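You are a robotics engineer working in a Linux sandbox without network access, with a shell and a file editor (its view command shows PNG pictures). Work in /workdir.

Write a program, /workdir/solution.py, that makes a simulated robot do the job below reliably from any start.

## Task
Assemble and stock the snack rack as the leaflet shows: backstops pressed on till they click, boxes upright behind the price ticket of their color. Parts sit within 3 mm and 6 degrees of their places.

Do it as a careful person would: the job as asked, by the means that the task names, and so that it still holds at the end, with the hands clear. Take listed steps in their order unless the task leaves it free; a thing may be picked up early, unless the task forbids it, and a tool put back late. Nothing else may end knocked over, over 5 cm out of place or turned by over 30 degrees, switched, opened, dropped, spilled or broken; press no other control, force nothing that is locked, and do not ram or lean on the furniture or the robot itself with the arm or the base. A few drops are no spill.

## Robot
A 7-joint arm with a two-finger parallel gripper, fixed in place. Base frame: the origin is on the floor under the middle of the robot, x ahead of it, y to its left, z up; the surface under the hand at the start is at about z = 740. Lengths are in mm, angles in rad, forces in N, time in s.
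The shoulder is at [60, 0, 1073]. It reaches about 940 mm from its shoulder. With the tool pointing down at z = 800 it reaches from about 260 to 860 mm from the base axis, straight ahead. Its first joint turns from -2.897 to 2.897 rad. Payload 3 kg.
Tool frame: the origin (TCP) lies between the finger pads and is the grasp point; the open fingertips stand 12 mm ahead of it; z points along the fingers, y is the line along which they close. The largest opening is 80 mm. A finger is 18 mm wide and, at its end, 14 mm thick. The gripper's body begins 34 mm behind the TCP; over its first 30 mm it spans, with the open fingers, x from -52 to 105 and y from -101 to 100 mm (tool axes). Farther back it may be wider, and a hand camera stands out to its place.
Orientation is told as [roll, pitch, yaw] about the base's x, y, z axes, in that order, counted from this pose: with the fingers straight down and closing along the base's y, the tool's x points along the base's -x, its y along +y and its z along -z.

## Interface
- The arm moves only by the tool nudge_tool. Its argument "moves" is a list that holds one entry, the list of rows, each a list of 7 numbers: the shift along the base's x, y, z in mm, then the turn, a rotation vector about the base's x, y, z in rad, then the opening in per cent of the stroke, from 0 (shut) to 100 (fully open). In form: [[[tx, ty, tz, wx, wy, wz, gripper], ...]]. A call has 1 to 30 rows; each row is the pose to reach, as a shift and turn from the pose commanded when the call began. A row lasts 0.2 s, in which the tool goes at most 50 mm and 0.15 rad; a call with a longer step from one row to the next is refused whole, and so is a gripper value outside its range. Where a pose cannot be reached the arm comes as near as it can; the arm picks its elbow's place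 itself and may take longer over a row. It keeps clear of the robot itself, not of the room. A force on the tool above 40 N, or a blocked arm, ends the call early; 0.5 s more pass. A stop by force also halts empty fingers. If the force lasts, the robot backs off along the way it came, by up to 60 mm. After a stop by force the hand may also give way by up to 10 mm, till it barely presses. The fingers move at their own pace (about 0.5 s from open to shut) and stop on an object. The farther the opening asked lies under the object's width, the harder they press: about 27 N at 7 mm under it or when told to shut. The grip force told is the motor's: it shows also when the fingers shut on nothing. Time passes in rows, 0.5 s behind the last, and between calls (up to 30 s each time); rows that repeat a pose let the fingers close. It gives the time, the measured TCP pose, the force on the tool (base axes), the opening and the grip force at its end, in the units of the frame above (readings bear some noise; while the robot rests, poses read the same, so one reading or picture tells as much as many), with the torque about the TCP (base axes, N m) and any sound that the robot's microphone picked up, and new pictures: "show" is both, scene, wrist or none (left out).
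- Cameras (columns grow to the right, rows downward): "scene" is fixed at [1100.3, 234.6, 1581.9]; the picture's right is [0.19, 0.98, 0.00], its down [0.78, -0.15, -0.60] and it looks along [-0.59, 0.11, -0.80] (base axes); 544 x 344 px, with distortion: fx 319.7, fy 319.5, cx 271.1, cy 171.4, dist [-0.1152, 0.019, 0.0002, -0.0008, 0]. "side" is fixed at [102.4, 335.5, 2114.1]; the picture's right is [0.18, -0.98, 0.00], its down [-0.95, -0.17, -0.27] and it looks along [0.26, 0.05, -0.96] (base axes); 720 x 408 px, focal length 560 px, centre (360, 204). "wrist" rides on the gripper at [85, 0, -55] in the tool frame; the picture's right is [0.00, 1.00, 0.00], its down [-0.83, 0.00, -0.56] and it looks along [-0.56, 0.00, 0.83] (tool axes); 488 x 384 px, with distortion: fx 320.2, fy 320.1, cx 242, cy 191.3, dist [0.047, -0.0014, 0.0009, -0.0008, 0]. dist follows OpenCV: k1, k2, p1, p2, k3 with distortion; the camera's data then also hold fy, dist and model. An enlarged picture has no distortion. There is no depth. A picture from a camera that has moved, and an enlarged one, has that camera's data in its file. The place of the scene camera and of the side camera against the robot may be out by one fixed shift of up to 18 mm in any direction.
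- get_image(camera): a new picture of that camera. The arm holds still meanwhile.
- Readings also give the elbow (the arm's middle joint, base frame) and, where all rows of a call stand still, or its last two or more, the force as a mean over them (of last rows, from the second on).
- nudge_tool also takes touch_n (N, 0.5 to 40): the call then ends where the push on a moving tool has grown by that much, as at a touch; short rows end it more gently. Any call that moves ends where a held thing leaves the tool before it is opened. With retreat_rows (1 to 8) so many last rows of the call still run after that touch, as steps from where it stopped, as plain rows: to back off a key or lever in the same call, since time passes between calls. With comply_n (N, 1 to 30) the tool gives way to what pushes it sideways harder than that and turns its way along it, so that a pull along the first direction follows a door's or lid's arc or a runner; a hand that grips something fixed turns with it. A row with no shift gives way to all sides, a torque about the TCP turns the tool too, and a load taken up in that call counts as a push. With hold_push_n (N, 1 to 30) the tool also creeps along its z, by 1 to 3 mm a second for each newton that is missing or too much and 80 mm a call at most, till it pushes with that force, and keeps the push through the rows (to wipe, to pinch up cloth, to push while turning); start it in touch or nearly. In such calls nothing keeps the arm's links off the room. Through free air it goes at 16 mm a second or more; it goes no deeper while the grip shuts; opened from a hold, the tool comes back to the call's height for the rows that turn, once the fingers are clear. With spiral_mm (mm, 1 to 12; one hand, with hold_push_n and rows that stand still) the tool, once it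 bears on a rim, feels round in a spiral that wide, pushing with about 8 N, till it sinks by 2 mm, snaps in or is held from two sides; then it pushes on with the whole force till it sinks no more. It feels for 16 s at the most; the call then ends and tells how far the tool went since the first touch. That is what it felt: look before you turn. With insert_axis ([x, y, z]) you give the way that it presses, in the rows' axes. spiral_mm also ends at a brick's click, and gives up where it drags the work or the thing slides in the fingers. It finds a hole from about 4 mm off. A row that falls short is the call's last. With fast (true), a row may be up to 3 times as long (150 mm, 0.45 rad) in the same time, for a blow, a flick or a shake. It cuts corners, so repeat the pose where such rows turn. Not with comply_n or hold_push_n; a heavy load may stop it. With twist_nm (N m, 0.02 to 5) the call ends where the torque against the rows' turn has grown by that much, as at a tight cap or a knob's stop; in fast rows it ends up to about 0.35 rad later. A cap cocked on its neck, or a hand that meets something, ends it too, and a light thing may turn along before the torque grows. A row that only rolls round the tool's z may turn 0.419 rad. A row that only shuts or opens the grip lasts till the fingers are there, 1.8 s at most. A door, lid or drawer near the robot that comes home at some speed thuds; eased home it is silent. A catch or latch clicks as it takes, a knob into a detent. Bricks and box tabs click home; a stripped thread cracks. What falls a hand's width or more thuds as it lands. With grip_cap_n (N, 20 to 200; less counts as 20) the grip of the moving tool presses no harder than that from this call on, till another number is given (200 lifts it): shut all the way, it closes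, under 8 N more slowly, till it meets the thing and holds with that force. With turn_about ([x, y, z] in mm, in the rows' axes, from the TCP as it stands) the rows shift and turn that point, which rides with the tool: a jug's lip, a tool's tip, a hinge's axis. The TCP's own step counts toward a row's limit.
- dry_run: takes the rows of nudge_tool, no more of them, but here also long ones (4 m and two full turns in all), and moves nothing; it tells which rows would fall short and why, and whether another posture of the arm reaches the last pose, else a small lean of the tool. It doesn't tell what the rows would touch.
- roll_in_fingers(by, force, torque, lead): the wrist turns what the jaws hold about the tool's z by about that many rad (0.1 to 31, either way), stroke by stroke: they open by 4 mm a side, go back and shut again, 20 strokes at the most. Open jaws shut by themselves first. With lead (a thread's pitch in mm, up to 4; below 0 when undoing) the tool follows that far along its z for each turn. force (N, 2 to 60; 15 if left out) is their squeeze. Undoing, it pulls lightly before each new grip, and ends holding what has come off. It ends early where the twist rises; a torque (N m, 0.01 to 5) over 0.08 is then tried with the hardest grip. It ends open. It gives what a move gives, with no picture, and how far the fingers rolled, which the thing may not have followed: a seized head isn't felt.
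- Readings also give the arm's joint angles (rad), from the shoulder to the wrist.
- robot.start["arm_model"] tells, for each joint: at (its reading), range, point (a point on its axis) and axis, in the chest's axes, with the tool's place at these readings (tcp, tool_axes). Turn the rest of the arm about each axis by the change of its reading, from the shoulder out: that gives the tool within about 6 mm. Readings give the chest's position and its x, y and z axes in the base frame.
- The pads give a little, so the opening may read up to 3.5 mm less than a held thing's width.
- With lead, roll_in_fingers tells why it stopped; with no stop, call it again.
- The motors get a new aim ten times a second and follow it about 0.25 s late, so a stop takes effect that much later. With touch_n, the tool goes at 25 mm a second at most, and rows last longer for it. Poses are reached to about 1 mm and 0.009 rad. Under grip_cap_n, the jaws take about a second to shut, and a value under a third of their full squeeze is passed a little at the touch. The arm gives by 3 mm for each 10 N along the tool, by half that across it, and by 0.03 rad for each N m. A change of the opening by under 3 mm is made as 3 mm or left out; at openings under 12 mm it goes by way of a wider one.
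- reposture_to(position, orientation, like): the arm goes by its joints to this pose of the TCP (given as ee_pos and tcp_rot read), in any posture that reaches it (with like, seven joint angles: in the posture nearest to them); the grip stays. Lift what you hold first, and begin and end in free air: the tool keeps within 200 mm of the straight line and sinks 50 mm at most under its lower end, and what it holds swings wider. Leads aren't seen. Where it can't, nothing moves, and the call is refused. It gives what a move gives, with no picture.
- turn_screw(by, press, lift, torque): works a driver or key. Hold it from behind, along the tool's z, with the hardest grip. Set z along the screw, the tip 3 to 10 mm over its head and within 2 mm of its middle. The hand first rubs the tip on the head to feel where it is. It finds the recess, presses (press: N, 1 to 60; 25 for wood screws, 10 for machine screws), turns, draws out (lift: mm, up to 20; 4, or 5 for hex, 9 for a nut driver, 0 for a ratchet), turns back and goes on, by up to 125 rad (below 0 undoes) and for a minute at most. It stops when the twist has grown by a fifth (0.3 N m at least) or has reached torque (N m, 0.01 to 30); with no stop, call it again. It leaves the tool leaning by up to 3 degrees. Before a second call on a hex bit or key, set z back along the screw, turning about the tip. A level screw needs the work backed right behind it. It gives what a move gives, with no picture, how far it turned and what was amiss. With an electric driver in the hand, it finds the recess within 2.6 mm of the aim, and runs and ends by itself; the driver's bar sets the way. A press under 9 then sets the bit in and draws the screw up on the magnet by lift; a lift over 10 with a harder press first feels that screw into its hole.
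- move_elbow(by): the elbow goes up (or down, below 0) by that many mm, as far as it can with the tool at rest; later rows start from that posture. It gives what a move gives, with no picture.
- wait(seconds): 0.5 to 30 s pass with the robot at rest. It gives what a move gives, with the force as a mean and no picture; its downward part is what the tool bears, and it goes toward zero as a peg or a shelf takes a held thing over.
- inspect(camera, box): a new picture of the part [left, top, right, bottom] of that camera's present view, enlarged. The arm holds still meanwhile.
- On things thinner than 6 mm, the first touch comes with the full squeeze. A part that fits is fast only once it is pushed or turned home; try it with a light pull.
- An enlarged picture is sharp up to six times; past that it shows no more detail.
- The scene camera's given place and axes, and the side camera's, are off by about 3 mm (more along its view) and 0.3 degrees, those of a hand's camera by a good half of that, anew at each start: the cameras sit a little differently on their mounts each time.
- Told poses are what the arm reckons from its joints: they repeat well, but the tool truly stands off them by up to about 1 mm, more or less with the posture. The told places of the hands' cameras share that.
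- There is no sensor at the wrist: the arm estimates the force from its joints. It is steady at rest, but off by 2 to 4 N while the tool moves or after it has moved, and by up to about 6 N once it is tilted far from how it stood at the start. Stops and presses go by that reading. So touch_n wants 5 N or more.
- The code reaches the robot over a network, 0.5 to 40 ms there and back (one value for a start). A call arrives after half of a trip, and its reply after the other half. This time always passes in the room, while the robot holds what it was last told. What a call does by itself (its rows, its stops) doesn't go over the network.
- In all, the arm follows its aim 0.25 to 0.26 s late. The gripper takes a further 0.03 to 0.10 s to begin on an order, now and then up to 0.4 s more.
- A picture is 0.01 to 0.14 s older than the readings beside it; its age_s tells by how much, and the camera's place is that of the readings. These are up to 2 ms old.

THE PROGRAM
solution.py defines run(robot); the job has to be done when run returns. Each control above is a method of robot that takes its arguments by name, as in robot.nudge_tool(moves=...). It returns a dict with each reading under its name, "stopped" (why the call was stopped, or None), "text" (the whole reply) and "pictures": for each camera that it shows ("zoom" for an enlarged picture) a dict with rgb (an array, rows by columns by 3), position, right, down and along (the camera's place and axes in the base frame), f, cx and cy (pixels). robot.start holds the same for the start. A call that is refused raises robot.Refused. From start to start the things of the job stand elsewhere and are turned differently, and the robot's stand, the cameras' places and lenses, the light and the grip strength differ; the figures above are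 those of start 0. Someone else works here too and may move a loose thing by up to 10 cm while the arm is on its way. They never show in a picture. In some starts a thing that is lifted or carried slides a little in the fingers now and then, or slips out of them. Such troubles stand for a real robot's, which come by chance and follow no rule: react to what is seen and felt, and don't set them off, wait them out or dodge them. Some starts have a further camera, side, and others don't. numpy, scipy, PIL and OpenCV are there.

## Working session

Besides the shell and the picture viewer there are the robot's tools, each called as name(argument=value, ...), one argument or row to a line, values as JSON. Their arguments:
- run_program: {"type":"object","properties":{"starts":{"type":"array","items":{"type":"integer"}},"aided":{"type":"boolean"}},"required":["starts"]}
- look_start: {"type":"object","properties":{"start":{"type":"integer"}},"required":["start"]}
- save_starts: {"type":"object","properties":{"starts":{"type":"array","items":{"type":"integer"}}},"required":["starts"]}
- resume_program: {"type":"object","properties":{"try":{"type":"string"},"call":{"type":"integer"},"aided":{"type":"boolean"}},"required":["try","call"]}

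Start 0 reads:
clock: 0.0
ee_pos: [372.1, 331.8, 1066.6]
tcp_rot: [0.0, -0.002, 0.0]
wrist_force: [0.0, 0.0, 0.0]
moment: [0.0, 0.0, 0.0]
width: 80.1
finger_force: 0.1
joint angles: [0.813, -0.271, 0.003, 2.379, 0.0, 1.031, 0.815]
elbow: [55.8, -3.0, 1400.0]
chest position: [-0.1, -0.0, 1073.0]
chest axes: [[1.0, 0.0002, 0.0], [-0.0002, 1.0, 0.0], [0.0, 0.0, 1.0]]
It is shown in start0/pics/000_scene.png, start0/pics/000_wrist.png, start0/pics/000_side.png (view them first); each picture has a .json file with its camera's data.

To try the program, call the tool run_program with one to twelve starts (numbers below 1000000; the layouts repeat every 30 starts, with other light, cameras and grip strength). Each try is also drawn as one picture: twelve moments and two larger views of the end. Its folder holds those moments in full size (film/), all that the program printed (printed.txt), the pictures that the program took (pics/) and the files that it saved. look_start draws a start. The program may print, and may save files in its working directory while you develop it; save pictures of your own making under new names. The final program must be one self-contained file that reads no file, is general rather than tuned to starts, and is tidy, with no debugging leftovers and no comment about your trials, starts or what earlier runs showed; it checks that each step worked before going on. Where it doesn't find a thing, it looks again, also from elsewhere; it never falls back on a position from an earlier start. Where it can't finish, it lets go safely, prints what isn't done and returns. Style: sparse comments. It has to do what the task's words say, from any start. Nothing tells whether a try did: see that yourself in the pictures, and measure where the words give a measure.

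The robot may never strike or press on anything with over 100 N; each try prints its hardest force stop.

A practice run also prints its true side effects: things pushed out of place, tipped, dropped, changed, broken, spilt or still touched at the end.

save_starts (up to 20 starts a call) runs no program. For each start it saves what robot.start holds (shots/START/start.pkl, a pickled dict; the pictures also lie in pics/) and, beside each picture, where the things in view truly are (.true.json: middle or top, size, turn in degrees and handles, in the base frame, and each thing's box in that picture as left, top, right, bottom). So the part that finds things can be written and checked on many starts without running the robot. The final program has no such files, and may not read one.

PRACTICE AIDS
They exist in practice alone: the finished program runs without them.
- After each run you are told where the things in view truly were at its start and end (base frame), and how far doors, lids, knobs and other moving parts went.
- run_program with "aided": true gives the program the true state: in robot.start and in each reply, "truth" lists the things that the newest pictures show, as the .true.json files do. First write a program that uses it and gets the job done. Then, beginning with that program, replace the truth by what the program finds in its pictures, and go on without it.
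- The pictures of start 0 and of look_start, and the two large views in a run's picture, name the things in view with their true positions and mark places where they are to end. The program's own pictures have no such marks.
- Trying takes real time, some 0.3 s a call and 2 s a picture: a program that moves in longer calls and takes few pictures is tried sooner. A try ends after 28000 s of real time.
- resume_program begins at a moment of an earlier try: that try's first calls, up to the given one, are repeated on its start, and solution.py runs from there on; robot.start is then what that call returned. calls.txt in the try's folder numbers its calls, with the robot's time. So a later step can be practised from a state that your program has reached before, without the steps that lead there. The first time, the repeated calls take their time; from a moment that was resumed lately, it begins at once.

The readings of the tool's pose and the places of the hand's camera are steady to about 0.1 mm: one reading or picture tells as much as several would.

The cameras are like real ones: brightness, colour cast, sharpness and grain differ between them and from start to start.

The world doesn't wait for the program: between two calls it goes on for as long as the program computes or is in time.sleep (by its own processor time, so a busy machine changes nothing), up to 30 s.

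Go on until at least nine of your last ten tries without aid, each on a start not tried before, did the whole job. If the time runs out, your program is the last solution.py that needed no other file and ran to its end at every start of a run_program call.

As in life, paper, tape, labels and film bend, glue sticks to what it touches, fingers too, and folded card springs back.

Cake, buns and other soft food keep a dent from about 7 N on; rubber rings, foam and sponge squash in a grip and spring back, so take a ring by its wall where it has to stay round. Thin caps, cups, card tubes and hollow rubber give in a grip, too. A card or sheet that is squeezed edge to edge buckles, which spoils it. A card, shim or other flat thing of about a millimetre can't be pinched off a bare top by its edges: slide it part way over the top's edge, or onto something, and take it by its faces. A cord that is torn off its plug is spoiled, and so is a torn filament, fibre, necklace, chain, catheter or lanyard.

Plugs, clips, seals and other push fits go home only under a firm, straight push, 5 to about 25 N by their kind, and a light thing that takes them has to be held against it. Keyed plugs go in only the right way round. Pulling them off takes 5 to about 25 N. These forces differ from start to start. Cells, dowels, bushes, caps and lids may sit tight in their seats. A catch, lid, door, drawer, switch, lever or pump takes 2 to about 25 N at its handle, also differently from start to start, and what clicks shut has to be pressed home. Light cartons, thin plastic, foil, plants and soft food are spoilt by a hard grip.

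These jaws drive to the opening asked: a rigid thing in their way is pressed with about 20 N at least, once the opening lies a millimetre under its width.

```bash
cd /workdir; ls -laR . | head -50; cat start0/pics/*.json; nproc; free -g; python3 -c "import cv2,scipy,numpy;print(cv2.__version__,scipy.__version__,numpy.__version__)"
```

```text
.:
total 16
drwxr-xr-x  4 agent agent 4096 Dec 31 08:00 .
drwxr-xr-x 22 root  root  4096 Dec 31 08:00 ..
drwxr-xr-x  2 agent agent 4096 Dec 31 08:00 pics
drwxr-xr-x  3 agent agent 4096 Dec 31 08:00 start0

./pics:
total 8
drwxr-xr-x 2 agent agent 4096 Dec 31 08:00 .
drwxr-xr-x 4 agent agent 4096 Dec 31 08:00 ..

./start0:
total 12
drwxr-xr-x 3 agent agent 4096 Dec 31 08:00 .
drwxr-xr-x 4 agent agent 4096 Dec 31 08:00 ..
drwxr-xr-x 2 agent agent 4096 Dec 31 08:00 pics

./start0/pics:
total 1000
drwxr-xr-x 2 agent agent   4096 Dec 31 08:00 .
drwxr-xr-x 3 agent agent   4096 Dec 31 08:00 ..
-rw-r--r-- 1 agent agent    272 Jan  1  1970 000_scene.json
-rw-r--r-- 1 agent agent 328875 Jan  1  1970 000_scene.png
-rw-r--r-- 1 agent agent    193 Jan  1  1970 000_side.json
-rw-r--r-- 1 agent agent 410727 Jan  1  1970 000_side.png
-rw-r--r-- 1 agent agent    269 Jan  1  1970 000_wrist.json
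-rw-r--r-- 1 agent agent 254118 Jan  1  1970 000_wrist.png
{"position": [1100.3, 234.6, 1581.9], "right": [0.1889, 0.982, 0.0], "down": [0.7837, -0.1507, -0.6026], "along": [-0.5917, 0.1138, -0.798], "f": 319.7, "cx": 271.1, "cy": 171.4, "fy": 319.5, "dist": [-0.1152, 0.019, 0.0002, -0.0008, 0], "model": "radial", "age_s": 0.053}{"position": [102.4, 335.5, 2114.1], "right": [0.18, -0.9837, 0.0], "down": [-0.9481, -0.1735, -0.2666], "along": [0.2622, 0.048, -0.9638], "f": 560.5, "cx": 360.0, "cy": 204.0, "age_s": 0.026}{"position": [286.2, 330.9, 1121.1], "right": [0.0007, 1.0, 0.0018], "down": [0.827, -0.0015, 0.5623], "along": [0.5623, 0.0012, -0.827], "f": 320.2, "cx": 242.0, "cy": 191.3, "fy": 320.1, "dist": [0.047, -0.0014, 0.0009, -0.0008, 0], "model": "radial", "age_s": 0.046}2
               total        used        free      shared  buff/cache   available
Mem:               3           0           3           0           0           3
Swap:              0           0           0
4.12.0 1.16.1 2.3.5
```

View /workdir/start0/pics/000_scene.png

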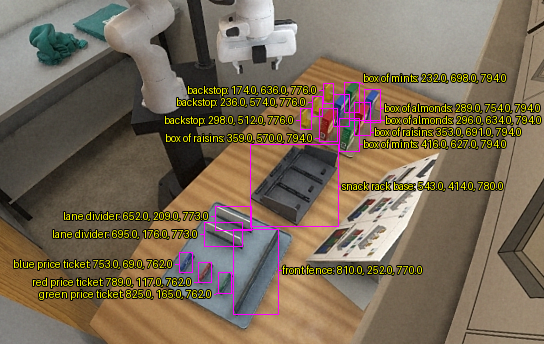

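View /workdir/start0/pics/000_wrist.png

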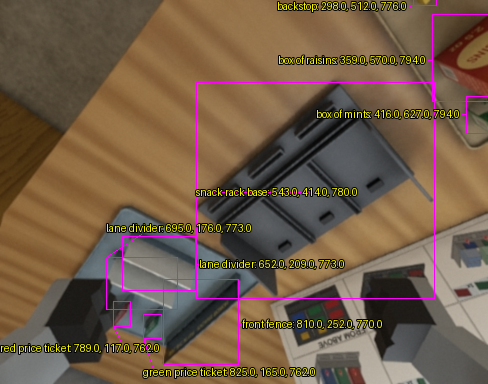

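View /workdir/start0/pics/000_side.png

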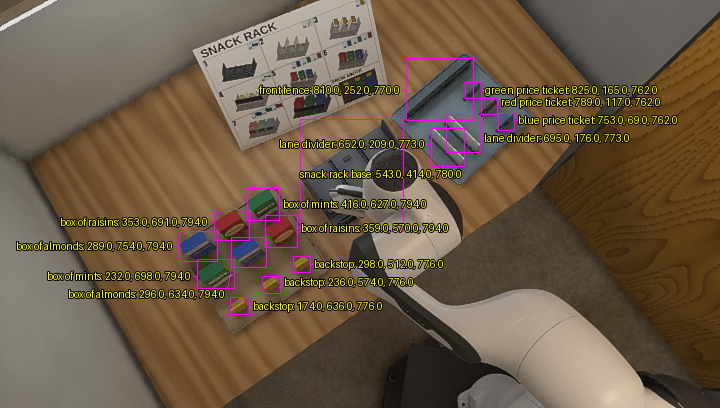

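save_starts(
  starts=[0,1,2,3,4,5,6,7,8,9,10,11,12,13,14,15,16,17,18,19],
)

```text
shots/0: start.pkl, pics/000_scene.true.json, pics/000_wrist.true.json, pics/000_side.true.json
shots/1: start.pkl, pics/000_scene.true.json, pics/000_wrist.true.json, pics/000_side.true.json
shots/2: start.pkl, pics/000_scene.true.json, pics/000_wrist.true.json, pics/000_side.true.json
shots/3: start.pkl, pics/000_scene.true.json, pics/000_wrist.true.json, pics/000_side.true.json
shots/4: start.pkl, pics/000_scene.true.json, pics/000_wrist.true.json, pics/000_side.true.json
shots/5: start.pkl, pics/000_scene.true.json, pics/000_wrist.true.json, pics/000_side.true.json
shots/6: start.pkl, pics/000_scene.true.json, pics/000_wrist.true.json, pics/000_side.true.json
shots/7: start.pkl, pics/000_scene.true.json, pics/000_wrist.true.json, pics/000_side.true.json
shots/8: start.pkl, pics/000_scene.true.json, pics/000_wrist.true.json, pics/000_side.true.json
shots/9: start.pkl, pics/000_scene.true.json, pics/000_wrist.true.json, pics/000_side.true.json
shots/10: start.pkl, pics/000_scene.true.json, pics/000_wrist.true.json, pics/000_side.true.json
shots/11: start.pkl, pics/000_scene.true.json, pics/000_wrist.true.json, pics/000_side.true.json
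shots/12: start.pkl, pics/000_scene.true.json, pics/000_wrist.true.json, pics/000_side.true.json
shots/13: start.pkl, pics/000_scene.true.json, pics/000_wrist.true.json, pics/000_side.true.json
shots/14: start.pkl, pics/000_scene.true.json, pics/000_wrist.true.json, pics/000_side.true.json
shots/15: start.pkl, pics/000_scene.true.json, pics/000_wrist.true.json, pics/000_side.true.json
shots/16: start.pkl, pics/000_scene.true.json, pics/000_wrist.true.json, pics/000_side.true.json
shots/17: start.pkl, pics/000_scene.true.json, pics/000_wrist.true.json, pics/000_side.true.json
shots/18: start.pkl, pics/000_scene.true.json, pics/000_wrist.true.json, pics/000_side.true.json
shots/19: start.pkl, pics/000_scene.true.json, pics/000_wrist.true.json, pics/000_side.true.json
```

```bash
cd /workdir; ls -R shots/0 shots/1; cat shots/0/pics/*scene.true.json; python3 -c "
import pickle
d=pickle.load(open('shots/0/start.pkl','rb'))
for k,v in d.items():
    if k=='pictures':
        for c,p in v.items(): print(c,{a:(b if a!='rgb' else b.shape) for a,b in p.items()})
    else: print(k,v)
"
```

```text
shots/0:
pics
start.pkl

shots/0/pics:
000_scene.json
000_scene.png
000_scene.true.json
000_side.json
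000_side.png
000_side.true.json
000_wrist.json
000_wrist.png
000_wrist.true.json

shots/1:
pics
start.pkl

shots/1/pics:
000_scene.json
000_scene.png
000_scene.true.json
000_side.json
000_side.png
000_side.true.json
000_wrist.json
000_wrist.png
000_wrist.true.json
{"time_s": 0.0, "things": [{"name": "snack rack base", "centre": [543.0, 414.0, 780.0], "size": [252.0, 170.0, 80.0], "yaw": -45.0, "tilt": 0, "foot_top_z": [740.0, 820.0], "box": [250, 144, 338, 226]}, {"name": "front fence", "centre": [810.0, 252.0, 770.0], "size": [233.0, 4.0, 52.0], "yaw": -37.0, "tilt": 0, "foot_top_z": [744.0, 796.0], "box": [233, 229, 278, 314]}, {"name": "lane divider", "centre": [652.0, 209.0, 773.0], "size": [3.0, 110.0, 58.0], "yaw": -37.0, "tilt": 0, "foot_top_z": [744.0, 802.0], "box": [215, 206, 251, 230]}, {"name": "lane divider", "centre": [695.0, 176.0, 773.0], "size": [3.0, 110.0, 58.0], "yaw": -37.0, "tilt": 0, "foot_top_z": [744.0, 802.0], "box": [204, 222, 242, 246]}, {"name": "red price ticket", "centre": [789.0, 117.0, 762.0], "size": [50.0, 3.0, 36.0], "yaw": -37.0, "tilt": 0, "foot_top_z": [744.0, 780.0], "box": [198, 262, 211, 282]}, {"name": "green price ticket", "centre": [825.0, 165.0, 762.0], "size": [50.0, 3.0, 36.0], "yaw": -37.0, "tilt": 0, "foot_top_z": [744.0, 780.0], "box": [218, 272, 231, 293]}, {"name": "blue price ticket", "centre": [753.0, 69.0, 762.0], "size": [50.0, 3.0, 36.0], "yaw": -37.0, "tilt": 0, "foot_top_z": [744.0, 780.0], "box": [179, 252, 192, 272]}, {"name": "box of raisins", "centre": [353.0, 691.0, 794.0], "size": [58.0, 28.0, 100.0], "yaw": -45.0, "tilt": 0, "foot_top_z": [744.0, 844.0], "box": [354, 102, 370, 135]}, {"name": "box of raisins", "centre": [359.0, 570.0, 794.0], "size": [58.0, 28.0, 100.0], "yaw": -45.0, "tilt": 0, "foot_top_z":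 [744.0, 844.0], "box": [319, 108, 337, 141]}, {"name": "box of mints", "centre": [416.0, 627.0, 794.0], "size": [58.0, 28.0, 100.0], "yaw": -45.0, "tilt": 0, "foot_top_z": [744.0, 844.0], "box": [339, 118, 359, 151]}, {"name": "box of mints", "centre": [232.0, 698.0, 794.0], "size": [58.0, 28.0, 100.0], "yaw": -45.0, "tilt": 0, "foot_top_z": [744.0, 844.0], "box": [344, 82, 359, 112]}, {"name": "box of almonds", "centre": [289.0, 754.0, 794.0], "size": [58.0, 28.0, 100.0], "yaw": -45.0, "tilt": 0, "foot_top_z": [744.0, 844.0], "box": [364, 89, 380, 122]}, {"name": "box of almonds", "centre": [296.0, 634.0, 794.0], "size": [58.0, 28.0, 100.0], "yaw": -45.0, "tilt": 0, "foot_top_z": [744.0, 844.0], "box": [333, 94, 349, 126]}, {"name": "backstop", "centre": [174.0, 636.0, 776.0], "size": [34.0, 24.0, 64.0], "yaw": -45.0, "tilt": 0, "foot_top_z": [744.0, 808.0], "box": [323, 83, 333, 103]}, {"name": "backstop", "centre": [236.0, 574.0, 776.0], "size": [34.0, 24.0, 64.0], "yaw": -45.0, "tilt": 0, "foot_top_z": [744.0, 808.0], "box": [312, 96, 322, 116]}, {"name": "backstop", "centre": [298.0, 512.0, 776.0], "size": [34.0, 24.0, 64.0], "yaw": -45.0, "tilt": 0, "foot_top_z": [744.0, 808.0], "box": [300, 108, 311, 129]}]}stopped None
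text clock: 0.0
ee_pos: [372.1, 331.8, 1066.6]
tcp_rot: [0.0, -0.002, 0.0]
wrist_force: [0.0, 0.0, 0.0]
moment: [0.0, 0.0, 0.0]
width: 80.1
finger_force: 0.1
joint angles: [0.813, -0.271, 0.003, 2.379, 0.0, 1.031, 0.815]
elbow: [55.8, -3.0, 1400.0]
chest position: [-0.1, -0.0, 1073.0]
chest axes: [[1.0, 0.0002, 0.0], [-0.0002, 1.0, 0.0], [0.0, 0.0, 1.0]]
clock 0.0
ee_pos [372.1, 331.8, 1066.6]
tcp_rot [0.0, -0.002, 0.0]
wrist_force [0.0, 0.0, 0.0]
moment [0.0, 0.0, 0.0]
width 80.1
finger_force 0.1
joint angles [0.813, -0.271, 0.003, 2.379, 0.0, 1.031, 0.815]
elbow [55.8, -3.0, 1400.0]
chest position [-0.1, -0.0, 1073.0]
chest axes [[1.0, 0.0002, 0.0], [-0.0002, 1.0, 0.0], [0.0, 0.0, 1.0]]
scene {'position': array([1100.3,  234.6, 1581.9]), 'right': array([0.1889, 0.982 , 0.    ]), 'down': array([ 0.7837, -0.1507, -0.6026]), 'along': array([-0.5917,  0.1138, -0.798 ]), 'f': 319.7, 'cx': 271.1, 'cy': 171.4, 'fy': 319.5, 'dist': array([-0.1152,  0.019 ,  0.0002, -0.0008,  0.    ]), 'model': 'radial', 'age_s': 0.053, 'rgb': (344, 544, 3)}
wrist {'position': array([ 286.2,  330.9, 1121.1]), 'right': array([7.0e-04, 1.0e+00, 1.8e-03]), 'down': array([ 0.827 , -0.0015,  0.5623]), 'along': array([ 0.5623,  0.0012, -0.827 ]), 'f': 320.2, 'cx': 242.0, 'cy': 191.3, 'fy': 320.1, 'dist': array([ 0.047 , -0.0014,  0.0009, -0.0008,  0.    ]), 'model': 'radial', 'age_s': 0.046, 'rgb': (384, 488, 3)}
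side {'position': array([ 102.4,  335.5, 2114.1]), 'right': array([ 0.18  , -0.9837,  0.    ]), 'down': array([-0.9481, -0.1735, -0.2666]), 'along': array([ 0.2622,  0.048 , -0.9638]), 'f': 560.5, 'cx': 360.0, 'cy': 204.0, 'age_s': 0.026, 'rgb': (408, 720, 3)}
arm_model {'at': [0.8128, -0.27018, 0.00297, 2.37906, 0.00052, 1.03132, 0.81542], 'range': [[-2.86234, 2.86234], [-1.72788, 1.72788], [-2.86234, 2.86234], [0.10472, 3.03687], [-2.86234, 2.86234], [-0.57596, 3.12414], [-3.64774, 2.07694]], 'point': [[60.0, 0.0, 0.0], [60.0, 0.0, 0.0], [2.0, -61.3, 304.5], [56.5, -3.4, 326.6], [311.5, 267.5, 200.6], [311.5, 267.5, 200.6], [372.0, 331.6, 93.7]], 'axis': [[0.0, 0.0, 1.0], [-0.7262, 0.6874, 0.0], [-0.1835, -0.1939, 0.9637], [-0.7282, 0.6854, -0.0008], [0.5888, 0.625, -0.5125], [-0.728, 0.6856, -0.0003], [0.0012, 0.0008, -1.0]], 'slides': [False, False, False, False, False, False, False], 'tcp': [372.1, 331.7, -6.3], 'tool_axes': [[-1.0, 0.0001, -0.0012], [0.0001, 1.0, 0.0008], [0.0012, 0.0008, -1.0]]}
```

save_starts(
  starts=[20,21,22,23,24,25,26,27,28,29],
)

```text
shots/20: start.pkl, pics/000_scene.true.json, pics/000_wrist.true.json, pics/000_side.true.json
shots/21: start.pkl, pics/000_scene.true.json, pics/000_wrist.true.json, pics/000_side.true.json
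shots/22: start.pkl, pics/000_scene.true.json, pics/000_wrist.true.json
shots/23: start.pkl, pics/000_scene.true.json, pics/000_wrist.true.json, pics/000_side.true.json
shots/24: start.pkl, pics/000_scene.true.json, pics/000_wrist.true.json, pics/000_side.true.json
shots/25: start.pkl, pics/000_scene.true.json, pics/000_wrist.true.json, pics/000_side.true.json
shots/26: start.pkl, pics/000_scene.true.json, pics/000_wrist.true.json, pics/000_side.true.json
shots/27: start.pkl, pics/000_scene.true.json, pics/000_wrist.true.json, pics/000_side.true.json
shots/28: start.pkl, pics/000_scene.true.json, pics/000_wrist.true.json, pics/000_side.true.json
shots/29: start.pkl, pics/000_scene.true.json, pics/000_wrist.true.json, pics/000_side.true.json
```

```bash
cd /workdir; cat > summ.py <<'E'
import json,pickle,glob,numpy as np
for s in range(30):
    d=pickle.load(open(f'shots/{s}/start.pkl','rb'))
    T={}
    for f in glob.glob(f'shots/{s}/pics/*.true.json'):
        for t in json.load(open(f))['things']:
            T[(t['name'],tuple(t['centre']))]=t
    T=list(T.values())
    b=[t for t in T if 'base' in t['name']][0]
    a=np.radians(b['yaw']);R=np.array([[np.cos(a),np.sin(a)],[-np.sin(a),np.cos(a)]])
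    print('==',s,d['ee_pos'],d['tcp_rot'],list(d['pictures']),'chest',d['chest position'],'base',b['centre'],b['size'],b['yaw'],'robot in rack',(R@(-np.array(b['centre'][:2]))).round())
    if s<6:
      for t in sorted(T,key=lambda t:t['name']):
        print('   ',t['name'],(R@(np.array(t['centre'][:2])-b['centre'][:2])).round(),t['size'],t['yaw']-b['yaw'],t['foot_top_z'],{k:v for k,v in t.items() if k not in('name','centre','size','yaw','foot_top_z','box','tilt')})
E
python3 summ.py
python3 -c "
from PIL import Image
W=Image.new('RGB',(544*3,344*4))
for i in range(12): W.paste(Image.open(f'shots/{i}/pics/000_scene.png'),(544*(i%3),344*(i//3)))
W.save('m.png')"
```

```text
== 0 [372.1, 331.8, 1066.6] [0.0, -0.002, 0.0] ['scene', 'wrist', 'side'] chest [-0.1, -0.0, 1073.0] base [543.0, 414.0, 780.0] [252.0, 170.0, 80.0] -45.0 robot in rack [ -91. -677.]
    backstop [-418. -104.] [34.0, 24.0, 64.0] 0.0 [744.0, 808.0] {}
    backstop [-330. -104.] [34.0, 24.0, 64.0] 0.0 [744.0, 808.0] {}
    backstop [-243. -104.] [34.0, 24.0, 64.0] 0.0 [744.0, 808.0] {}
    blue price ticket [392. -95.] [50.0, 3.0, 36.0] 8.0 [744.0, 780.0] {}
    box of almonds [-420.   61.] [58.0, 28.0, 100.0] 0.0 [744.0, 844.0] {}
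    box of almonds [-330.  -19.] [58.0, 28.0, 100.0] 0.0 [744.0, 844.0] {}
    box of mints [-240.   61.] [58.0, 28.0, 100.0] 0.0 [744.0, 844.0] {}
    box of mints [-421.  -19.] [58.0, 28.0, 100.0] 0.0 [744.0, 844.0] {}
    box of raisins [-330.   62.] [58.0, 28.0, 100.0] 0.0 [744.0, 844.0] {}
    box of raisins [-240.  -20.] [58.0, 28.0, 100.0] 0.0 [744.0, 844.0] {}
    front fence [303.  74.] [233.0, 4.0, 52.0] 8.0 [744.0, 796.0] {}
    green price ticket [375.  23.] [50.0, 3.0, 36.0] 8.0 [744.0, 780.0] {}
    lane divider [222. -68.] [3.0, 110.0, 58.0] 8.0 [744.0, 802.0] {}
    lane divider [276. -61.] [3.0, 110.0, 58.0] 8.0 [744.0, 802.0] {}
    red price ticket [384. -36.] [50.0, 3.0, 36.0] 8.0 [744.0, 780.0] {}
    snack rack base [0. 0.] [252.0, 170.0, 80.0] 0.0 [740.0, 820.0] {}
== 1 [484.5, 27.7, 1047.6] [0.003, 0.0, 0.0] ['scene', 'wrist', 'side'] chest [-0.1, -0.0, 1073.0] base [562.0, 383.0, 780.0] [252.0, 170.0, 80.0] -35.0 robot in rack [-241. -636.]
    backstop [-405.  -47.] [34.0, 24.0, 64.0] -6.0 [744.0, 808.0] {}
    backstop [-318.  -57.] [34.0, 24.0, 64.0] -6.0 [744.0, 808.0] {}
    backstop [-230.  -65.] [34.0, 24.0, 64.0] -6.0 [744.0, 808.0] {}
    blue price ticket [ 353. -207.] [50.0, 3.0, 36.0] -15.0 [744.0, 780.0] {}
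    box of almonds [-391.  117.] [58.0, 28.0, 100.0] -6.0 [744.0, 844.0] {}
    box of almonds [-309.   29.] [58.0, 28.0, 100.0] -6.0 [744.0, 844.0] {}
    box of mints [-212.   98.] [58.0, 28.0, 100.0] -6.0 [744.0, 844.0] {}
    box of mints [-399.   38.] [58.0, 28.0, 100.0] -6.0 [744.0, 844.0] {}
    box of raisins [-301.  108.] [58.0, 28.0, 100.0] -6.0 [744.0, 844.0] {}
    box of raisins [-220.   19.] [58.0, 28.0, 100.0] -6.0 [744.0, 844.0] {}
    front fence [337. -16.] [233.0, 4.0, 52.0] -15.0 [744.0, 796.0] {}
    green price ticket [385. -91.] [50.0, 3.0, 36.0] -15.0 [744.0, 780.0] {}
    lane divider [ 207. -115.] [3.0, 110.0, 58.0] -15.0 [744.0, 802.0] {}
    lane divider [ 259. -130.] [3.0, 110.0, 58.0] -15.0 [744.0, 802.0] {}
    red price ticket [ 368. -149.] [50.0, 3.0, 36.0] -15.0 [744.0, 780.0] {}
    snack rack base [0. 0.] [252.0, 170.0, 80.0] 0.0 [740.0, 820.0] {}
== 2 [228.7, 382.4, 1032.0] [0.0, 0.0, 0.0] ['scene', 'wrist', 'side'] chest [0.1, 0.1, 1073.0] base [545.0, 272.0, 780.0] [252.0, 170.0, 80.0] -43.0 robot in rack [-213. -571.]
    backstop [-414.  -44.] [34.0, 24.0, 64.0] -5.0 [744.0, 808.0] {}
    backstop [-327.  -53.] [34.0, 24.0, 64.0] -5.0 [744.0, 808.0] {}
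    backstop [-239.  -60.] [34.0, 24.0, 64.0] -5.0 [744.0, 808.0] {}
    blue price ticket [359. -85.] [50.0, 3.0, 36.0] -9.0 [744.0, 780.0] {}
    box of almonds [-401.  119.] [58.0, 28.0, 100.0] -5.0 [744.0, 844.0] {}
    box of almonds [-319.   32.] [58.0, 28.0, 100.0] -5.0 [744.0, 844.0] {}
    box of mints [-222.  103.] [58.0, 28.0, 100.0] -5.0 [744.0, 844.0] {}
    box of mints [-408.   40.] [58.0, 28.0, 100.0] -5.0 [744.0, 844.0] {}
    box of raisins [-312.  111.] [58.0, 28.0, 100.0] -5.0 [744.0, 844.0] {}
    box of raisins [-230.   24.] [58.0, 28.0, 100.0] -5.0 [744.0, 844.0] {}
    front fence [323. 103.] [233.0, 4.0, 52.0] -9.0 [744.0, 796.0] {}
    green price ticket [378.  34.] [50.0, 3.0, 36.0] -9.0 [744.0, 780.0] {}
    lane divider [203.  -9.] [3.0, 110.0, 58.0] -9.0 [744.0, 802.0] {}
    lane divider [258. -18.] [3.0, 110.0, 58.0] -9.0 [744.0, 802.0] {}
    red price ticket [368. -26.] [50.0, 3.0, 36.0] -9.0 [744.0, 780.0] {}
    snack rack base [0. 0.] [252.0, 170.0, 80.0] 0.0 [740.0, 820.0] {}
== 3 [276.6, 313.3, 999.3] [0.0, 0.0, -0.002] ['scene', 'wrist', 'side'] chest [-0.1, 0.1, 1073.0] base [431.0, 380.0, 780.0] [252.0, 170.0, 80.0] -51.0 robot in rack [  24. -574.]
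    backstop [-388. -104.] [34.0, 24.0, 64.0] 9.0 [744.0, 808.0] {}
    backstop [-301.  -91.] [34.0, 24.0, 64.0] 9.0 [744.0, 808.0] {}
    backstop [-214.  -77.] [34.0, 24.0, 64.0] 9.0 [744.0, 808.0] {}
    blue price ticket [378. -27.] [50.0, 3.0, 36.0] 6.0 [744.0, 780.0] {}
    box of almonds [-416.   58.] [58.0, 28.0, 100.0] 9.0 [744.0, 844.0] {}
    box of almonds [-314.   -7.] [58.0, 28.0, 100.0] 9.0 [744.0, 844.0] {}
    box of mints [-239.   87.] [58.0, 28.0, 100.0] 9.0 [744.0, 844.0] {}
    box of mints [-403.  -21.] [58.0, 28.0, 100.0] 9.0 [744.0, 844.0] {}
    box of raisins [-328.   72.] [58.0, 28.0, 100.0] 9.0 [744.0, 844.0] {}
    box of raisins [-225.    8.] [58.0, 28.0, 100.0] 9.0 [744.0, 844.0] {}
    front fence [294. 144.] [233.0, 4.0, 52.0] 6.0 [744.0, 796.0] {}
    green price ticket [365.  92.] [50.0, 3.0, 36.0] 6.0 [744.0, 780.0] {}
    lane divider [209.   4.] [3.0, 110.0, 58.0] 6.0 [744.0, 802.0] {}
    lane divider [263.  11.] [3.0, 110.0, 58.0] 6.0 [744.0, 802.0] {}
    red price ticket [372.  32.] [50.0, 3.0, 36.0] 6.0 [744.0, 780.0] {}
    snack rack base [0. 0.] [252.0, 170.0, 80.0] 0.0 [740.0, 820.0] {}
== 4 [328.8, 453.2, 1063.2] [0.0, 0.0, 0.0] ['scene', 'wrist', 'side'] chest [-0.1, -0.0, 1072.8] base [525.0, 402.0, 780.0] [252.0, 170.0, 80.0] -37.0 robot in rack [-177. -637.]
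    backstop [-418.  -55.] [34.0, 24.0, 64.0] -8.0 [744.0, 808.0] {}
    backstop [-331.  -67.] [34.0, 24.0, 64.0] -8.0 [744.0, 808.0] {}
    backstop [-244.  -80.] [34.0, 24.0, 64.0] -8.0 [744.0, 808.0] {}
    blue price ticket [ 361. -155.] [50.0, 3.0, 36.0] -12.0 [744.0, 780.0] {}
    box of almonds [-397.  109.] [58.0, 28.0, 100.0] -8.0 [744.0, 844.0] {}
    box of almonds [-320.   17.] [58.0, 28.0, 100.0] -8.0 [744.0, 844.0] {}
    box of mints [-219.   83.] [58.0, 28.0, 100.0] -8.0 [744.0, 844.0] {}
    box of mints [-408.   30.] [58.0, 28.0, 100.0] -8.0 [744.0, 844.0] {}
    box of raisins [-308.   96.] [58.0, 28.0, 100.0] -8.0 [744.0, 844.0] {}
    box of raisins [-230.    4.] [58.0, 28.0, 100.0] -8.0 [744.0, 844.0] {}
    front fence [334.  35.] [233.0, 4.0, 52.0] -12.0 [744.0, 796.0] {}
    green price ticket [385. -38.] [50.0, 3.0, 36.0] -12.0 [744.0, 780.0] {}
    lane divider [210. -72.] [3.0, 110.0, 58.0] -12.0 [744.0, 802.0] {}
    lane divider [263. -83.] [3.0, 110.0, 58.0] -12.0 [744.0, 802.0] {}
    red price ticket [373. -96.] [50.0, 3.0, 36.0] -12.0 [744.0, 780.0] {}
    snack rack base [0. 0.] [252.0, 170.0, 80.0] 0.0 [740.0, 820.0] {}
== 5 [401.1, 233.9, 990.4] [0.0, 0.002, 0.002] ['scene', 'wrist', 'side'] chest [0.3, 0.0, 1072.8] base [617.0, 351.0, 780.0] [252.0, 170.0, 80.0] -42.0 robot in rack [-224. -674.]
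    backstop [-446.  -30.] [34.0, 24.0, 64.0] -18.0 [744.0, 808.0] {}
    backstop [-363.  -57.] [34.0, 24.0, 64.0] -18.0 [744.0, 808.0] {}
    backstop [-278.  -85.] [34.0, 24.0, 64.0] -18.0 [744.0, 808.0] {}
    blue price ticket [ 375. -109.] [50.0, 3.0, 36.0] 2.0 [744.0, 780.0] {}
    box of almonds [-397.  127.] [58.0, 28.0, 100.0] -18.0 [744.0, 844.0] {}
    box of almonds [-336.   23.] [58.0, 28.0, 100.0] -18.0 [744.0, 844.0] {}
    box of mints [-226.   71.] [58.0, 28.0, 100.0] -18.0 [744.0, 844.0] {}
    box of mints [-421.   51.] [58.0, 28.0, 100.0] -18.0 [744.0, 844.0] {}
    box of raisins [-311.   99.] [58.0, 28.0, 100.0] -18.0 [744.0, 844.0] {}
    box of raisins [-250.   -5.] [58.0, 28.0, 100.0] -18.0 [744.0, 844.0] {}
    front fence [305.  69.] [233.0, 4.0, 52.0] 2.0 [744.0, 796.0] {}
    green price ticket [372.  12.] [50.0, 3.0, 36.0] 2.0 [744.0, 780.0] {}
    lane divider [209. -63.] [3.0, 110.0, 58.0] 2.0 [744.0, 802.0] {}
    lane divider [263. -62.] [3.0, 110.0, 58.0] 2.0 [744.0, 802.0] {}
    red price ticket [373. -49.] [50.0, 3.0, 36.0] 2.0 [744.0, 780.0] {}
    snack rack base [0. 0.] [252.0, 170.0, 80.0] 0.0 [740.0, 820.0] {}
== 6 [412.9, 238.4, 1070.7] [0.002, -0.002, 0.002] ['scene', 'wrist', 'side'] chest [0.0, 0.0, 1072.9] base [537.0, 346.0, 780.0] [252.0, 170.0, 80.0] -45.0 robot in rack [-135. -624.]
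== 7 [225.3, 497.6, 1053.0] [0.0, 0.0, 0.002] ['scene', 'wrist', 'side'] chest [0.1, -0.0, 1072.9] base [496.0, 451.0, 780.0] [252.0, 170.0, 80.0] -34.0 robot in rack [-159. -651.]
== 8 [531.1, 177.5, 1018.2] [0.0, -0.002, 0.0] ['scene', 'wrist', 'side'] chest [0.2, -0.0, 1073.0] base [572.0, 453.0, 780.0] [252.0, 170.0, 80.0] -50.0 robot in rack [ -21. -729.]
== 9 [476.0, -120.3, 1072.2] [0.0, 0.0, 0.0] ['scene', 'wrist', 'side'] chest [-0.2, -0.1, 1073.1] base [773.0, -63.0, 780.0] [252.0, 170.0, 80.0] -91.0 robot in rack [ -49. -774.]
== 10 [465.3, 136.2, 1058.1] [0.0, 0.0, 0.0] ['scene', 'wrist', 'side'] chest [0.0, 0.1, 1073.0] base [565.0, 327.0, 780.0] [252.0, 170.0, 80.0] -41.0 robot in rack [-212. -617.]
== 11 [200.1, 332.6, 1031.8] [0.0, 0.0, 0.0] ['scene', 'wrist', 'side'] chest [0.2, -0.0, 1073.0] base [463.0, 346.0, 780.0] [252.0, 170.0, 80.0] -53.0 robot in rack [  -2. -578.]
== 12 [300.9, 472.3, 1089.5] [0.0, 0.0, 0.0] ['scene', 'wrist', 'side'] chest [-0.0, -0.1, 1073.0] base [635.0, 387.0, 780.0] [252.0, 170.0, 80.0] -50.0 robot in rack [-112. -735.]
== 13 [441.6, 38.5, 1026.8] [0.0, 0.0, 0.0] ['scene', 'wrist', 'side'] chest [-0.0, -0.0, 1073.1] base [510.0, 411.0, 780.0] [252.0, 170.0, 80.0] -47.0 robot in rack [ -47. -653.]
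== 14 [369.5, 420.6, 1029.7] [0.0, 0.0, 0.002] ['scene', 'wrist', 'side'] chest [0.1, -0.2, 1073.0] base [641.0, 377.0, 780.0] [252.0, 170.0, 80.0] -48.0 robot in rack [-149. -729.]
== 15 [427.7, 229.0, 1073.6] [0.0, 0.0, 0.0] ['scene', 'wrist', 'side'] chest [0.0, 0.0, 1073.1] base [595.0, 404.0, 780.0] [252.0, 170.0, 80.0] -42.0 robot in rack [-172. -698.]
== 16 [349.4, 407.9, 1005.0] [-0.002, 0.0, 0.002] ['scene', 'wrist', 'side'] chest [0.2, -0.0, 1073.1] base [600.0, 403.0, 780.0] [252.0, 170.0, 80.0] -48.0 robot in rack [-102. -716.]
== 17 [471.6, 109.7, 1013.7] [0.0, 0.002, 0.0] ['scene', 'wrist', 'side'] chest [-0.1, 0.0, 1073.0] base [623.0, 455.0, 780.0] [252.0, 170.0, 80.0] -43.0 robot in rack [-145. -758.]
== 18 [114.1, 427.8, 1086.3] [0.0, 0.0, 0.0] ['scene', 'wrist', 'side'] chest [-0.0, 0.1, 1073.0] base [600.0, 427.0, 780.0] [252.0, 170.0, 80.0] -47.0 robot in rack [ -97. -730.]
== 19 [477.4, 7.6, 999.4] [0.0, 0.0, 0.0] ['scene', 'wrist', 'side'] chest [0.1, -0.0, 1073.1] base [592.0, 427.0, 780.0] [252.0, 170.0, 80.0] -46.0 robot in rack [-104. -722.]
== 20 [96.8, 381.9, 997.6] [0.002, 0.0, 0.0] ['scene', 'wrist', 'side'] chest [-0.1, -0.0, 1073.1] base [508.0, 470.0, 780.0] [252.0, 170.0, 80.0] -48.0 robot in rack [   9. -692.]
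== 21 [328.4, 437.8, 1022.4] [0.002, 0.0, 0.0] ['scene', 'wrist', 'side'] chest [-0.0, 0.0, 1072.9] base [579.0, 385.0, 780.0] [252.0, 170.0, 80.0] -42.0 robot in rack [-173. -674.]
== 22 [468.7, -122.6, 1022.0] [0.0, 0.002, 0.003] ['scene', 'wrist'] chest [0.0, 0.0, 1072.9] base [566.0, 297.0, 780.0] [252.0, 170.0, 80.0] -42.0 robot in rack [-222. -599.]
== 23 [366.7, -91.9, 1085.3] [-0.002, 0.0, 0.002] ['scene', 'wrist', 'side'] chest [0.1, 0.2, 1073.0] base [543.0, 303.0, 780.0] [252.0, 170.0, 80.0] -41.0 robot in rack [-211. -585.]
== 24 [219.0, 388.4, 1028.0] [0.0, 0.0, 0.0] ['scene', 'wrist', 'side'] chest [-0.0, -0.1, 1073.1] base [579.0, 413.0, 780.0] [252.0, 170.0, 80.0] -42.0 robot in rack [-154. -694.]
== 25 [392.7, 285.0, 1057.3] [0.0, 0.0, 0.0] ['scene', 'wrist', 'side'] chest [-0.1, 0.1, 1072.9] base [553.0, 300.0, 780.0] [252.0, 170.0, 80.0] -51.0 robot in rack [-115. -619.]
== 26 [390.4, 126.8, 1080.9] [0.0, 0.0, 0.007] ['scene', 'wrist', 'side'] chest [0.1, 0.0, 1073.0] base [598.0, 429.0, 780.0] [252.0, 170.0, 80.0] -40.0 robot in rack [-182. -713.]
== 27 [374.7, 346.0, 1087.8] [0.0, 0.0, -0.002] ['scene', 'wrist', 'side'] chest [-0.1, 0.2, 1073.0] base [639.0, 365.0, 780.0] [252.0, 170.0, 80.0] -48.0 robot in rack [-156. -719.]
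== 28 [492.7, 219.2, 1053.5] [0.0, 0.0, 0.0] ['scene', 'wrist', 'side'] chest [0.0, 0.1, 1072.9] base [536.0, 490.0, 780.0] [252.0, 170.0, 80.0] -40.0 robot in rack [ -96. -720.]
== 29 [232.6, 425.0, 1002.7] [-0.002, 0.0, 0.0] ['scene', 'wrist', 'side'] chest [0.1, 0.1, 1073.0] base [567.0, 393.0, 780.0] [252.0, 170.0, 80.0] -48.0 robot in rack [ -87. -684.]
```

View /workdir/m.png

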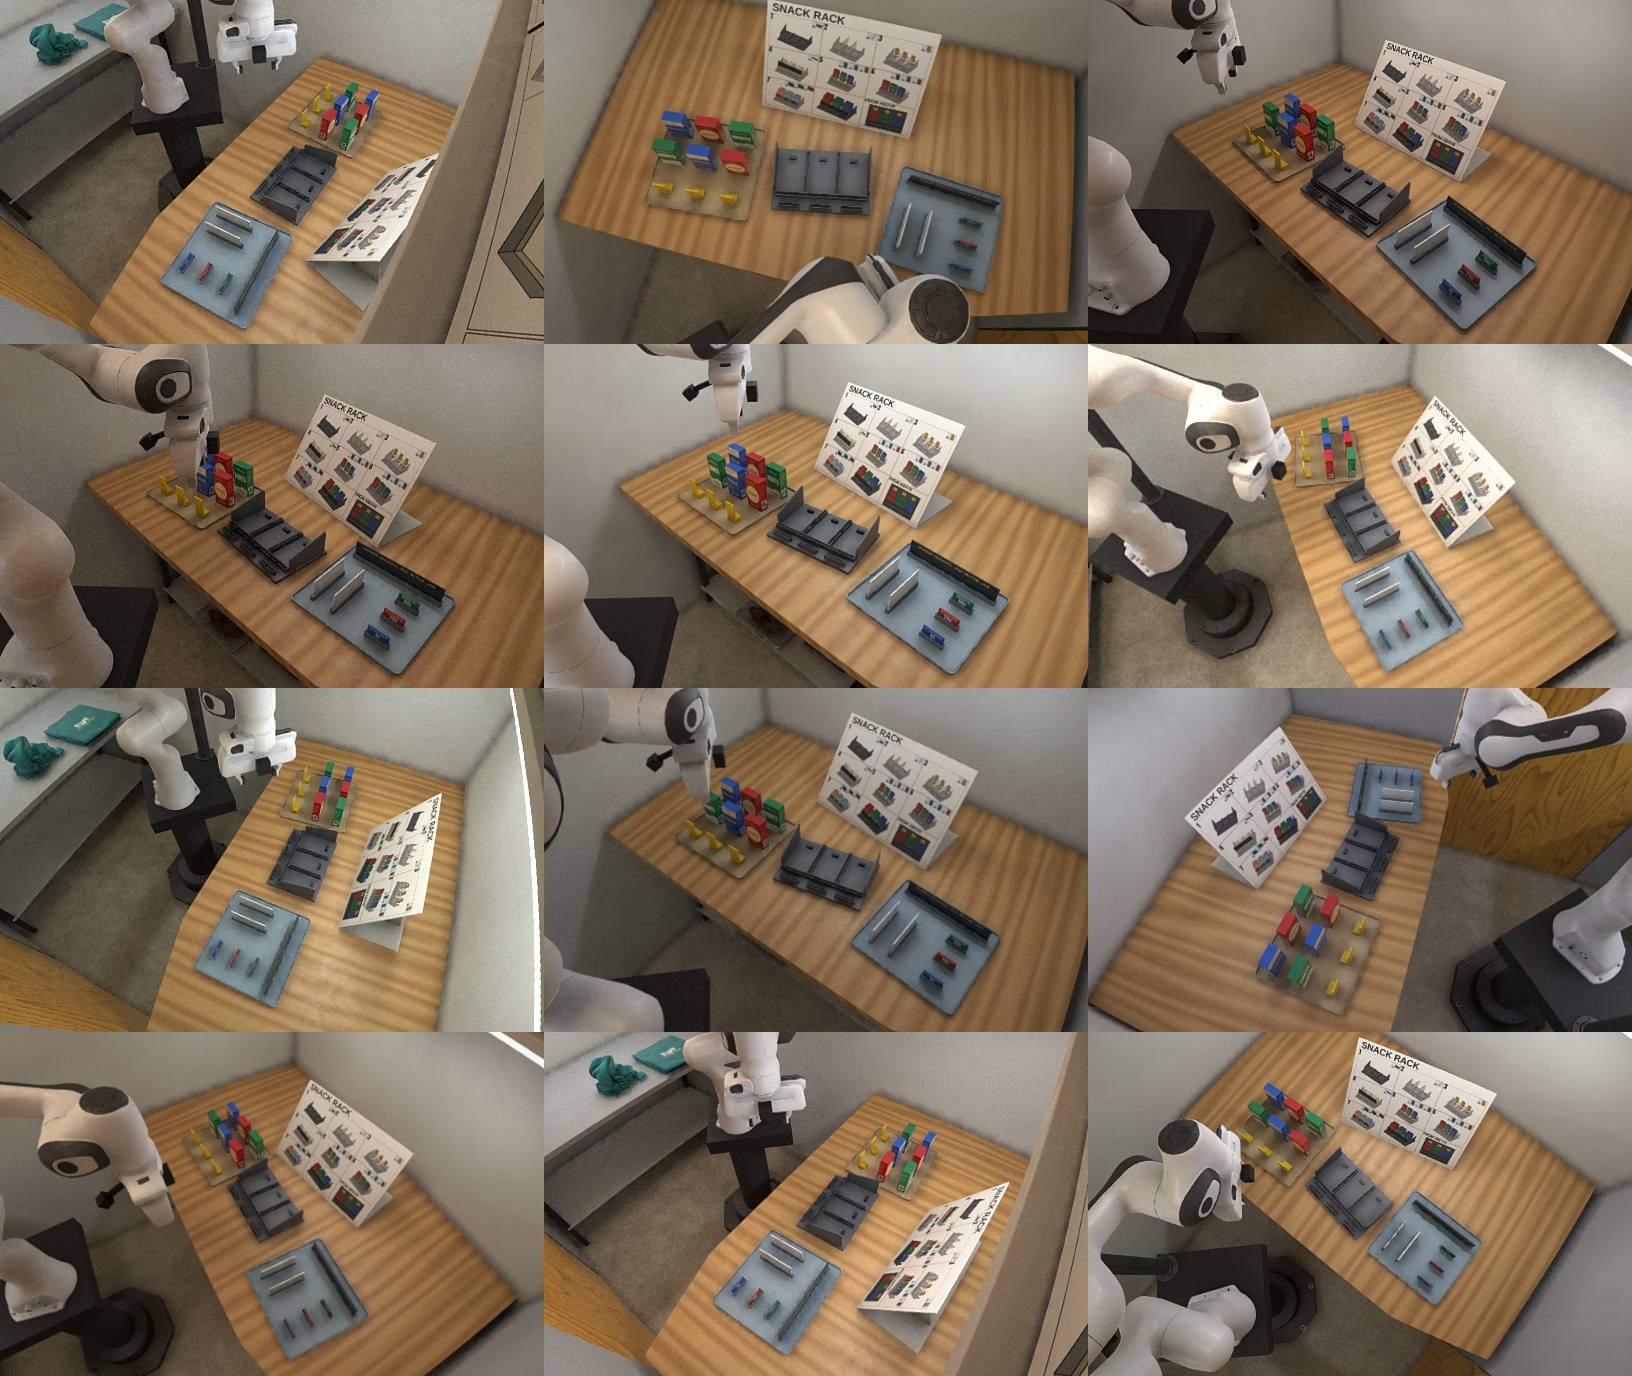

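```bash
cd /workdir; cat > solution.py <<'E'
import numpy as np
from PIL import Image
def run(robot):
    print(dir(robot))
    for n,b in dict(leaf=[205,0,405,140],l1=[215,15,315,75],l2=[300,20,400,80],l3=[215,50,315,115],l4=[290,70,390,135],base=[215,135,340,225],tray=[325,160,470,290],stock=[90,100,235,230]).items():
        r=robot.inspect(camera='scene',box=b)
        p=r['pictures']['zoom']
        print(n,r['text'],{k:(v if k!='rgb' else v.shape) for k,v in p.items()})
        Image.fromarray(p['rgb']).save(f'z_{n}.png')
    print(r.keys())
    print(robot.start['truth'])
E
```

```text
(no output)
```

run_program(
  starts=[1],
  aided=true,
)

```text
start 1: the program ran to its end; ended at 1 s after 8 calls; force stops 0; side effects: none; picture: runs/003_start1/film.png
truly, at the start (base frame, mm): snack rack base middle [562.0, 383.0, 780.0], turned -35.0 degrees; front fence middle [829.0, 177.0, 770.0], turned -50.0 degrees; lane divider middle [665.0, 170.0, 773.0], turned -50.0 degrees; lane divider middle [700.0, 128.0, 773.0], turned -50.0 degrees; red price ticket middle [778.0, 50.0, 762.0], turned -50.0 degrees; green price ticket middle [825.0, 88.0, 762.0], turned -50.0 degrees; blue price ticket middle [732.0, 11.0, 762.0], turned -50.0 degrees; box of raisins middle [377.0, 644.0, 794.0], turned -41.0 degrees; box of raisins middle [393.0, 525.0, 794.0], turned -41.0 degrees; box of mints middle [445.0, 585.0, 794.0], turned -41.0 degrees; box of mints middle [257.0, 643.0, 794.0], turned -41.0 degrees; box of almonds middle [309.0, 703.0, 794.0], turned -41.0 degrees; box of almonds middle [325.0, 584.0, 794.0], turned -41.0 degrees; backstop middle [203.0, 577.0, 776.0], turned -41.0 degrees; backstop middle [269.0, 519.0,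 776.0], turned -41.0 degrees; backstop middle [336.0, 462.0, 776.0], turned -41.0 degrees
truly, at the end (base frame, mm): snack rack base middle [562.0, 383.0, 780.0], turned -35.0 degrees; front fence middle [829.0, 177.0, 770.0], turned -50.0 degrees; lane divider middle [665.0, 170.0, 773.0], turned -50.0 degrees; lane divider middle [700.0, 128.0, 773.0], turned -50.0 degrees; red price ticket middle [778.0, 50.0, 762.0], turned -50.0 degrees; green price ticket middle [825.0, 88.0, 762.0], turned -50.0 degrees; blue price ticket middle [732.0, 11.0, 762.0], turned -50.0 degrees; box of raisins middle [377.0, 644.0, 794.0], turned -41.0 degrees; box of raisins middle [393.0, 525.0, 794.0], turned -41.0 degrees; box of mints middle [445.0, 585.0, 794.0], turned -41.0 degrees; box of mints middle [257.0, 643.0, 794.0], turned -41.0 degrees; box of almonds middle [309.0, 703.0, 794.0], turned -41.0 degrees; box of almonds middle [325.0, 584.0, 794.0], turned -41.0 degrees; backstop middle [203.0, 577.0, 776.0], turned -41.0 degrees; backstop middle [269.0, 519.0, 776.0], turned -41.0 degrees; backstop middle [336.0, 462.0, 776.0], turned -41.0 degrees
ray([ 0.1798,  0.2993, -0.9371]), 'f': 1095.2, 'cx': 559.4, 'cy': 189.9, 'age_s': 0.126, 'rgb': (346, 544, 3)}
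dict_keys(['stopped', 'text', '2.60 times; it has an f, cx and cy of its own', 'truth', 'pictures'])
[{'name': 'snack rack base', 'centre': [562.0, 383.0, 780.0], 'size': [252.0, 170.0, 80.0], 'yaw': -35.0, 'tilt': 0, 'foot_top_z': [740.0, 820.0]}, {'name': 'front fence', 'centre': [829.0, 177.0, 770.0], 'size': [233.0, 4.0, 52.0], 'yaw': -50.0, 'tilt': 0, 'foot_top_z': [744.0, 796.0]}, {'name': 'lane divider', 'centre': [665.0, 170.0, 773.0], 'size': [3.0, 110.0, 58.0], 'yaw': -50.0, 'tilt': 0, 'foot_top_z': [744.0, 802.0]}, {'name': 'lane divider', 'centre': [700.0, 128.0, 773.0], 'size': [3.0, 110.0, 58.0], 'yaw': -50.0, 'tilt': 0, 'foot_top_z': [744.0, 802.0]}, {'name': 'red price ticket', 'centre': [778.0, 50.0, 762.0], 'size': [50.0, 3.0, 36.0], 'yaw': -50.0, 'tilt': 0, 'foot_top_z': [744.0, 780.0]}, {'name': 'green price ticket', 'centre': [825.0, 88.0, 762.0], 'size': [50.0, 3.0, 36.0], 'yaw': -50.0, 'tilt': 0, 'foot_top_z': [744.0, 780.0]}, {'name': 'blue price ticket', 'centre': [732.0, 11.0, 762.0], 'size': [50.0, 3.0, 36.0], 'yaw': -50.0, 'tilt': 0, 'foot_top_z': [744.0, 780.0]}, {'name': 'box of raisins', 'centre': [377.0, 644.0, 794.0], 'size': [58.0, 28.0, 100.0], 'yaw': -41.0, 'tilt': 0, 'foot_top_z': [744.0, 844.0]}, {'name': 'box of raisins', 'centre': [393.0, 525.0, 794.0], 'size': [58.0, 28.0, 100.0], 'yaw': -41.0, 'tilt': 0, 'foot_top_z': [744.0, 844.0]}, {'name': 'box of mints', 'centre': [445.0, 585.0, 794.0], 'size': [58.0, 28.0, 100.0], 'yaw': -41.0, 'tilt': 0, 'foot_top_z': [744.0, 844.0]}, {'name': 'box of mints', 'centre': [257.0, 643.0, 794.0], 'size': [58.0, 28.0, 100.0], 'yaw': -41.0, 'tilt': 0, 'foot_top_z': [744.0, 844.0]}, {'name': 'box of almonds', 'centre': [309.0, 703.0, 794.0], 'size': [58.0, 28.0, 100.0], 'yaw': -41.0, 'tilt': 0, 'foot_top_z':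 [744.0, 844.0]}, {'name': 'box of almonds', 'centre': [325.0, 584.0, 794.0], 'size': [58.0, 28.0, 100.0], 'yaw': -41.0, 'tilt': 0, 'foot_top_z': [744.0, 844.0]}, {'name': 'backstop', 'centre': [203.0, 577.0, 776.0], 'size': [34.0, 24.0, 64.0], 'yaw': -41.0, 'tilt': 0, 'foot_top_z': [744.0, 808.0]}, {'name': 'backstop', 'centre': [269.0, 519.0, 776.0], 'size': [34.0, 24.0, 64.0], 'yaw': -41.0, 'tilt': 0, 'foot_top_z': [744.0, 808.0]}, {'name': 'backstop', 'centre': [336.0, 462.0, 776.0], 'size': [34.0, 24.0, 64.0], 'yaw': -41.0, 'tilt': 0, 'foot_top_z': [744.0, 808.0]}]
```

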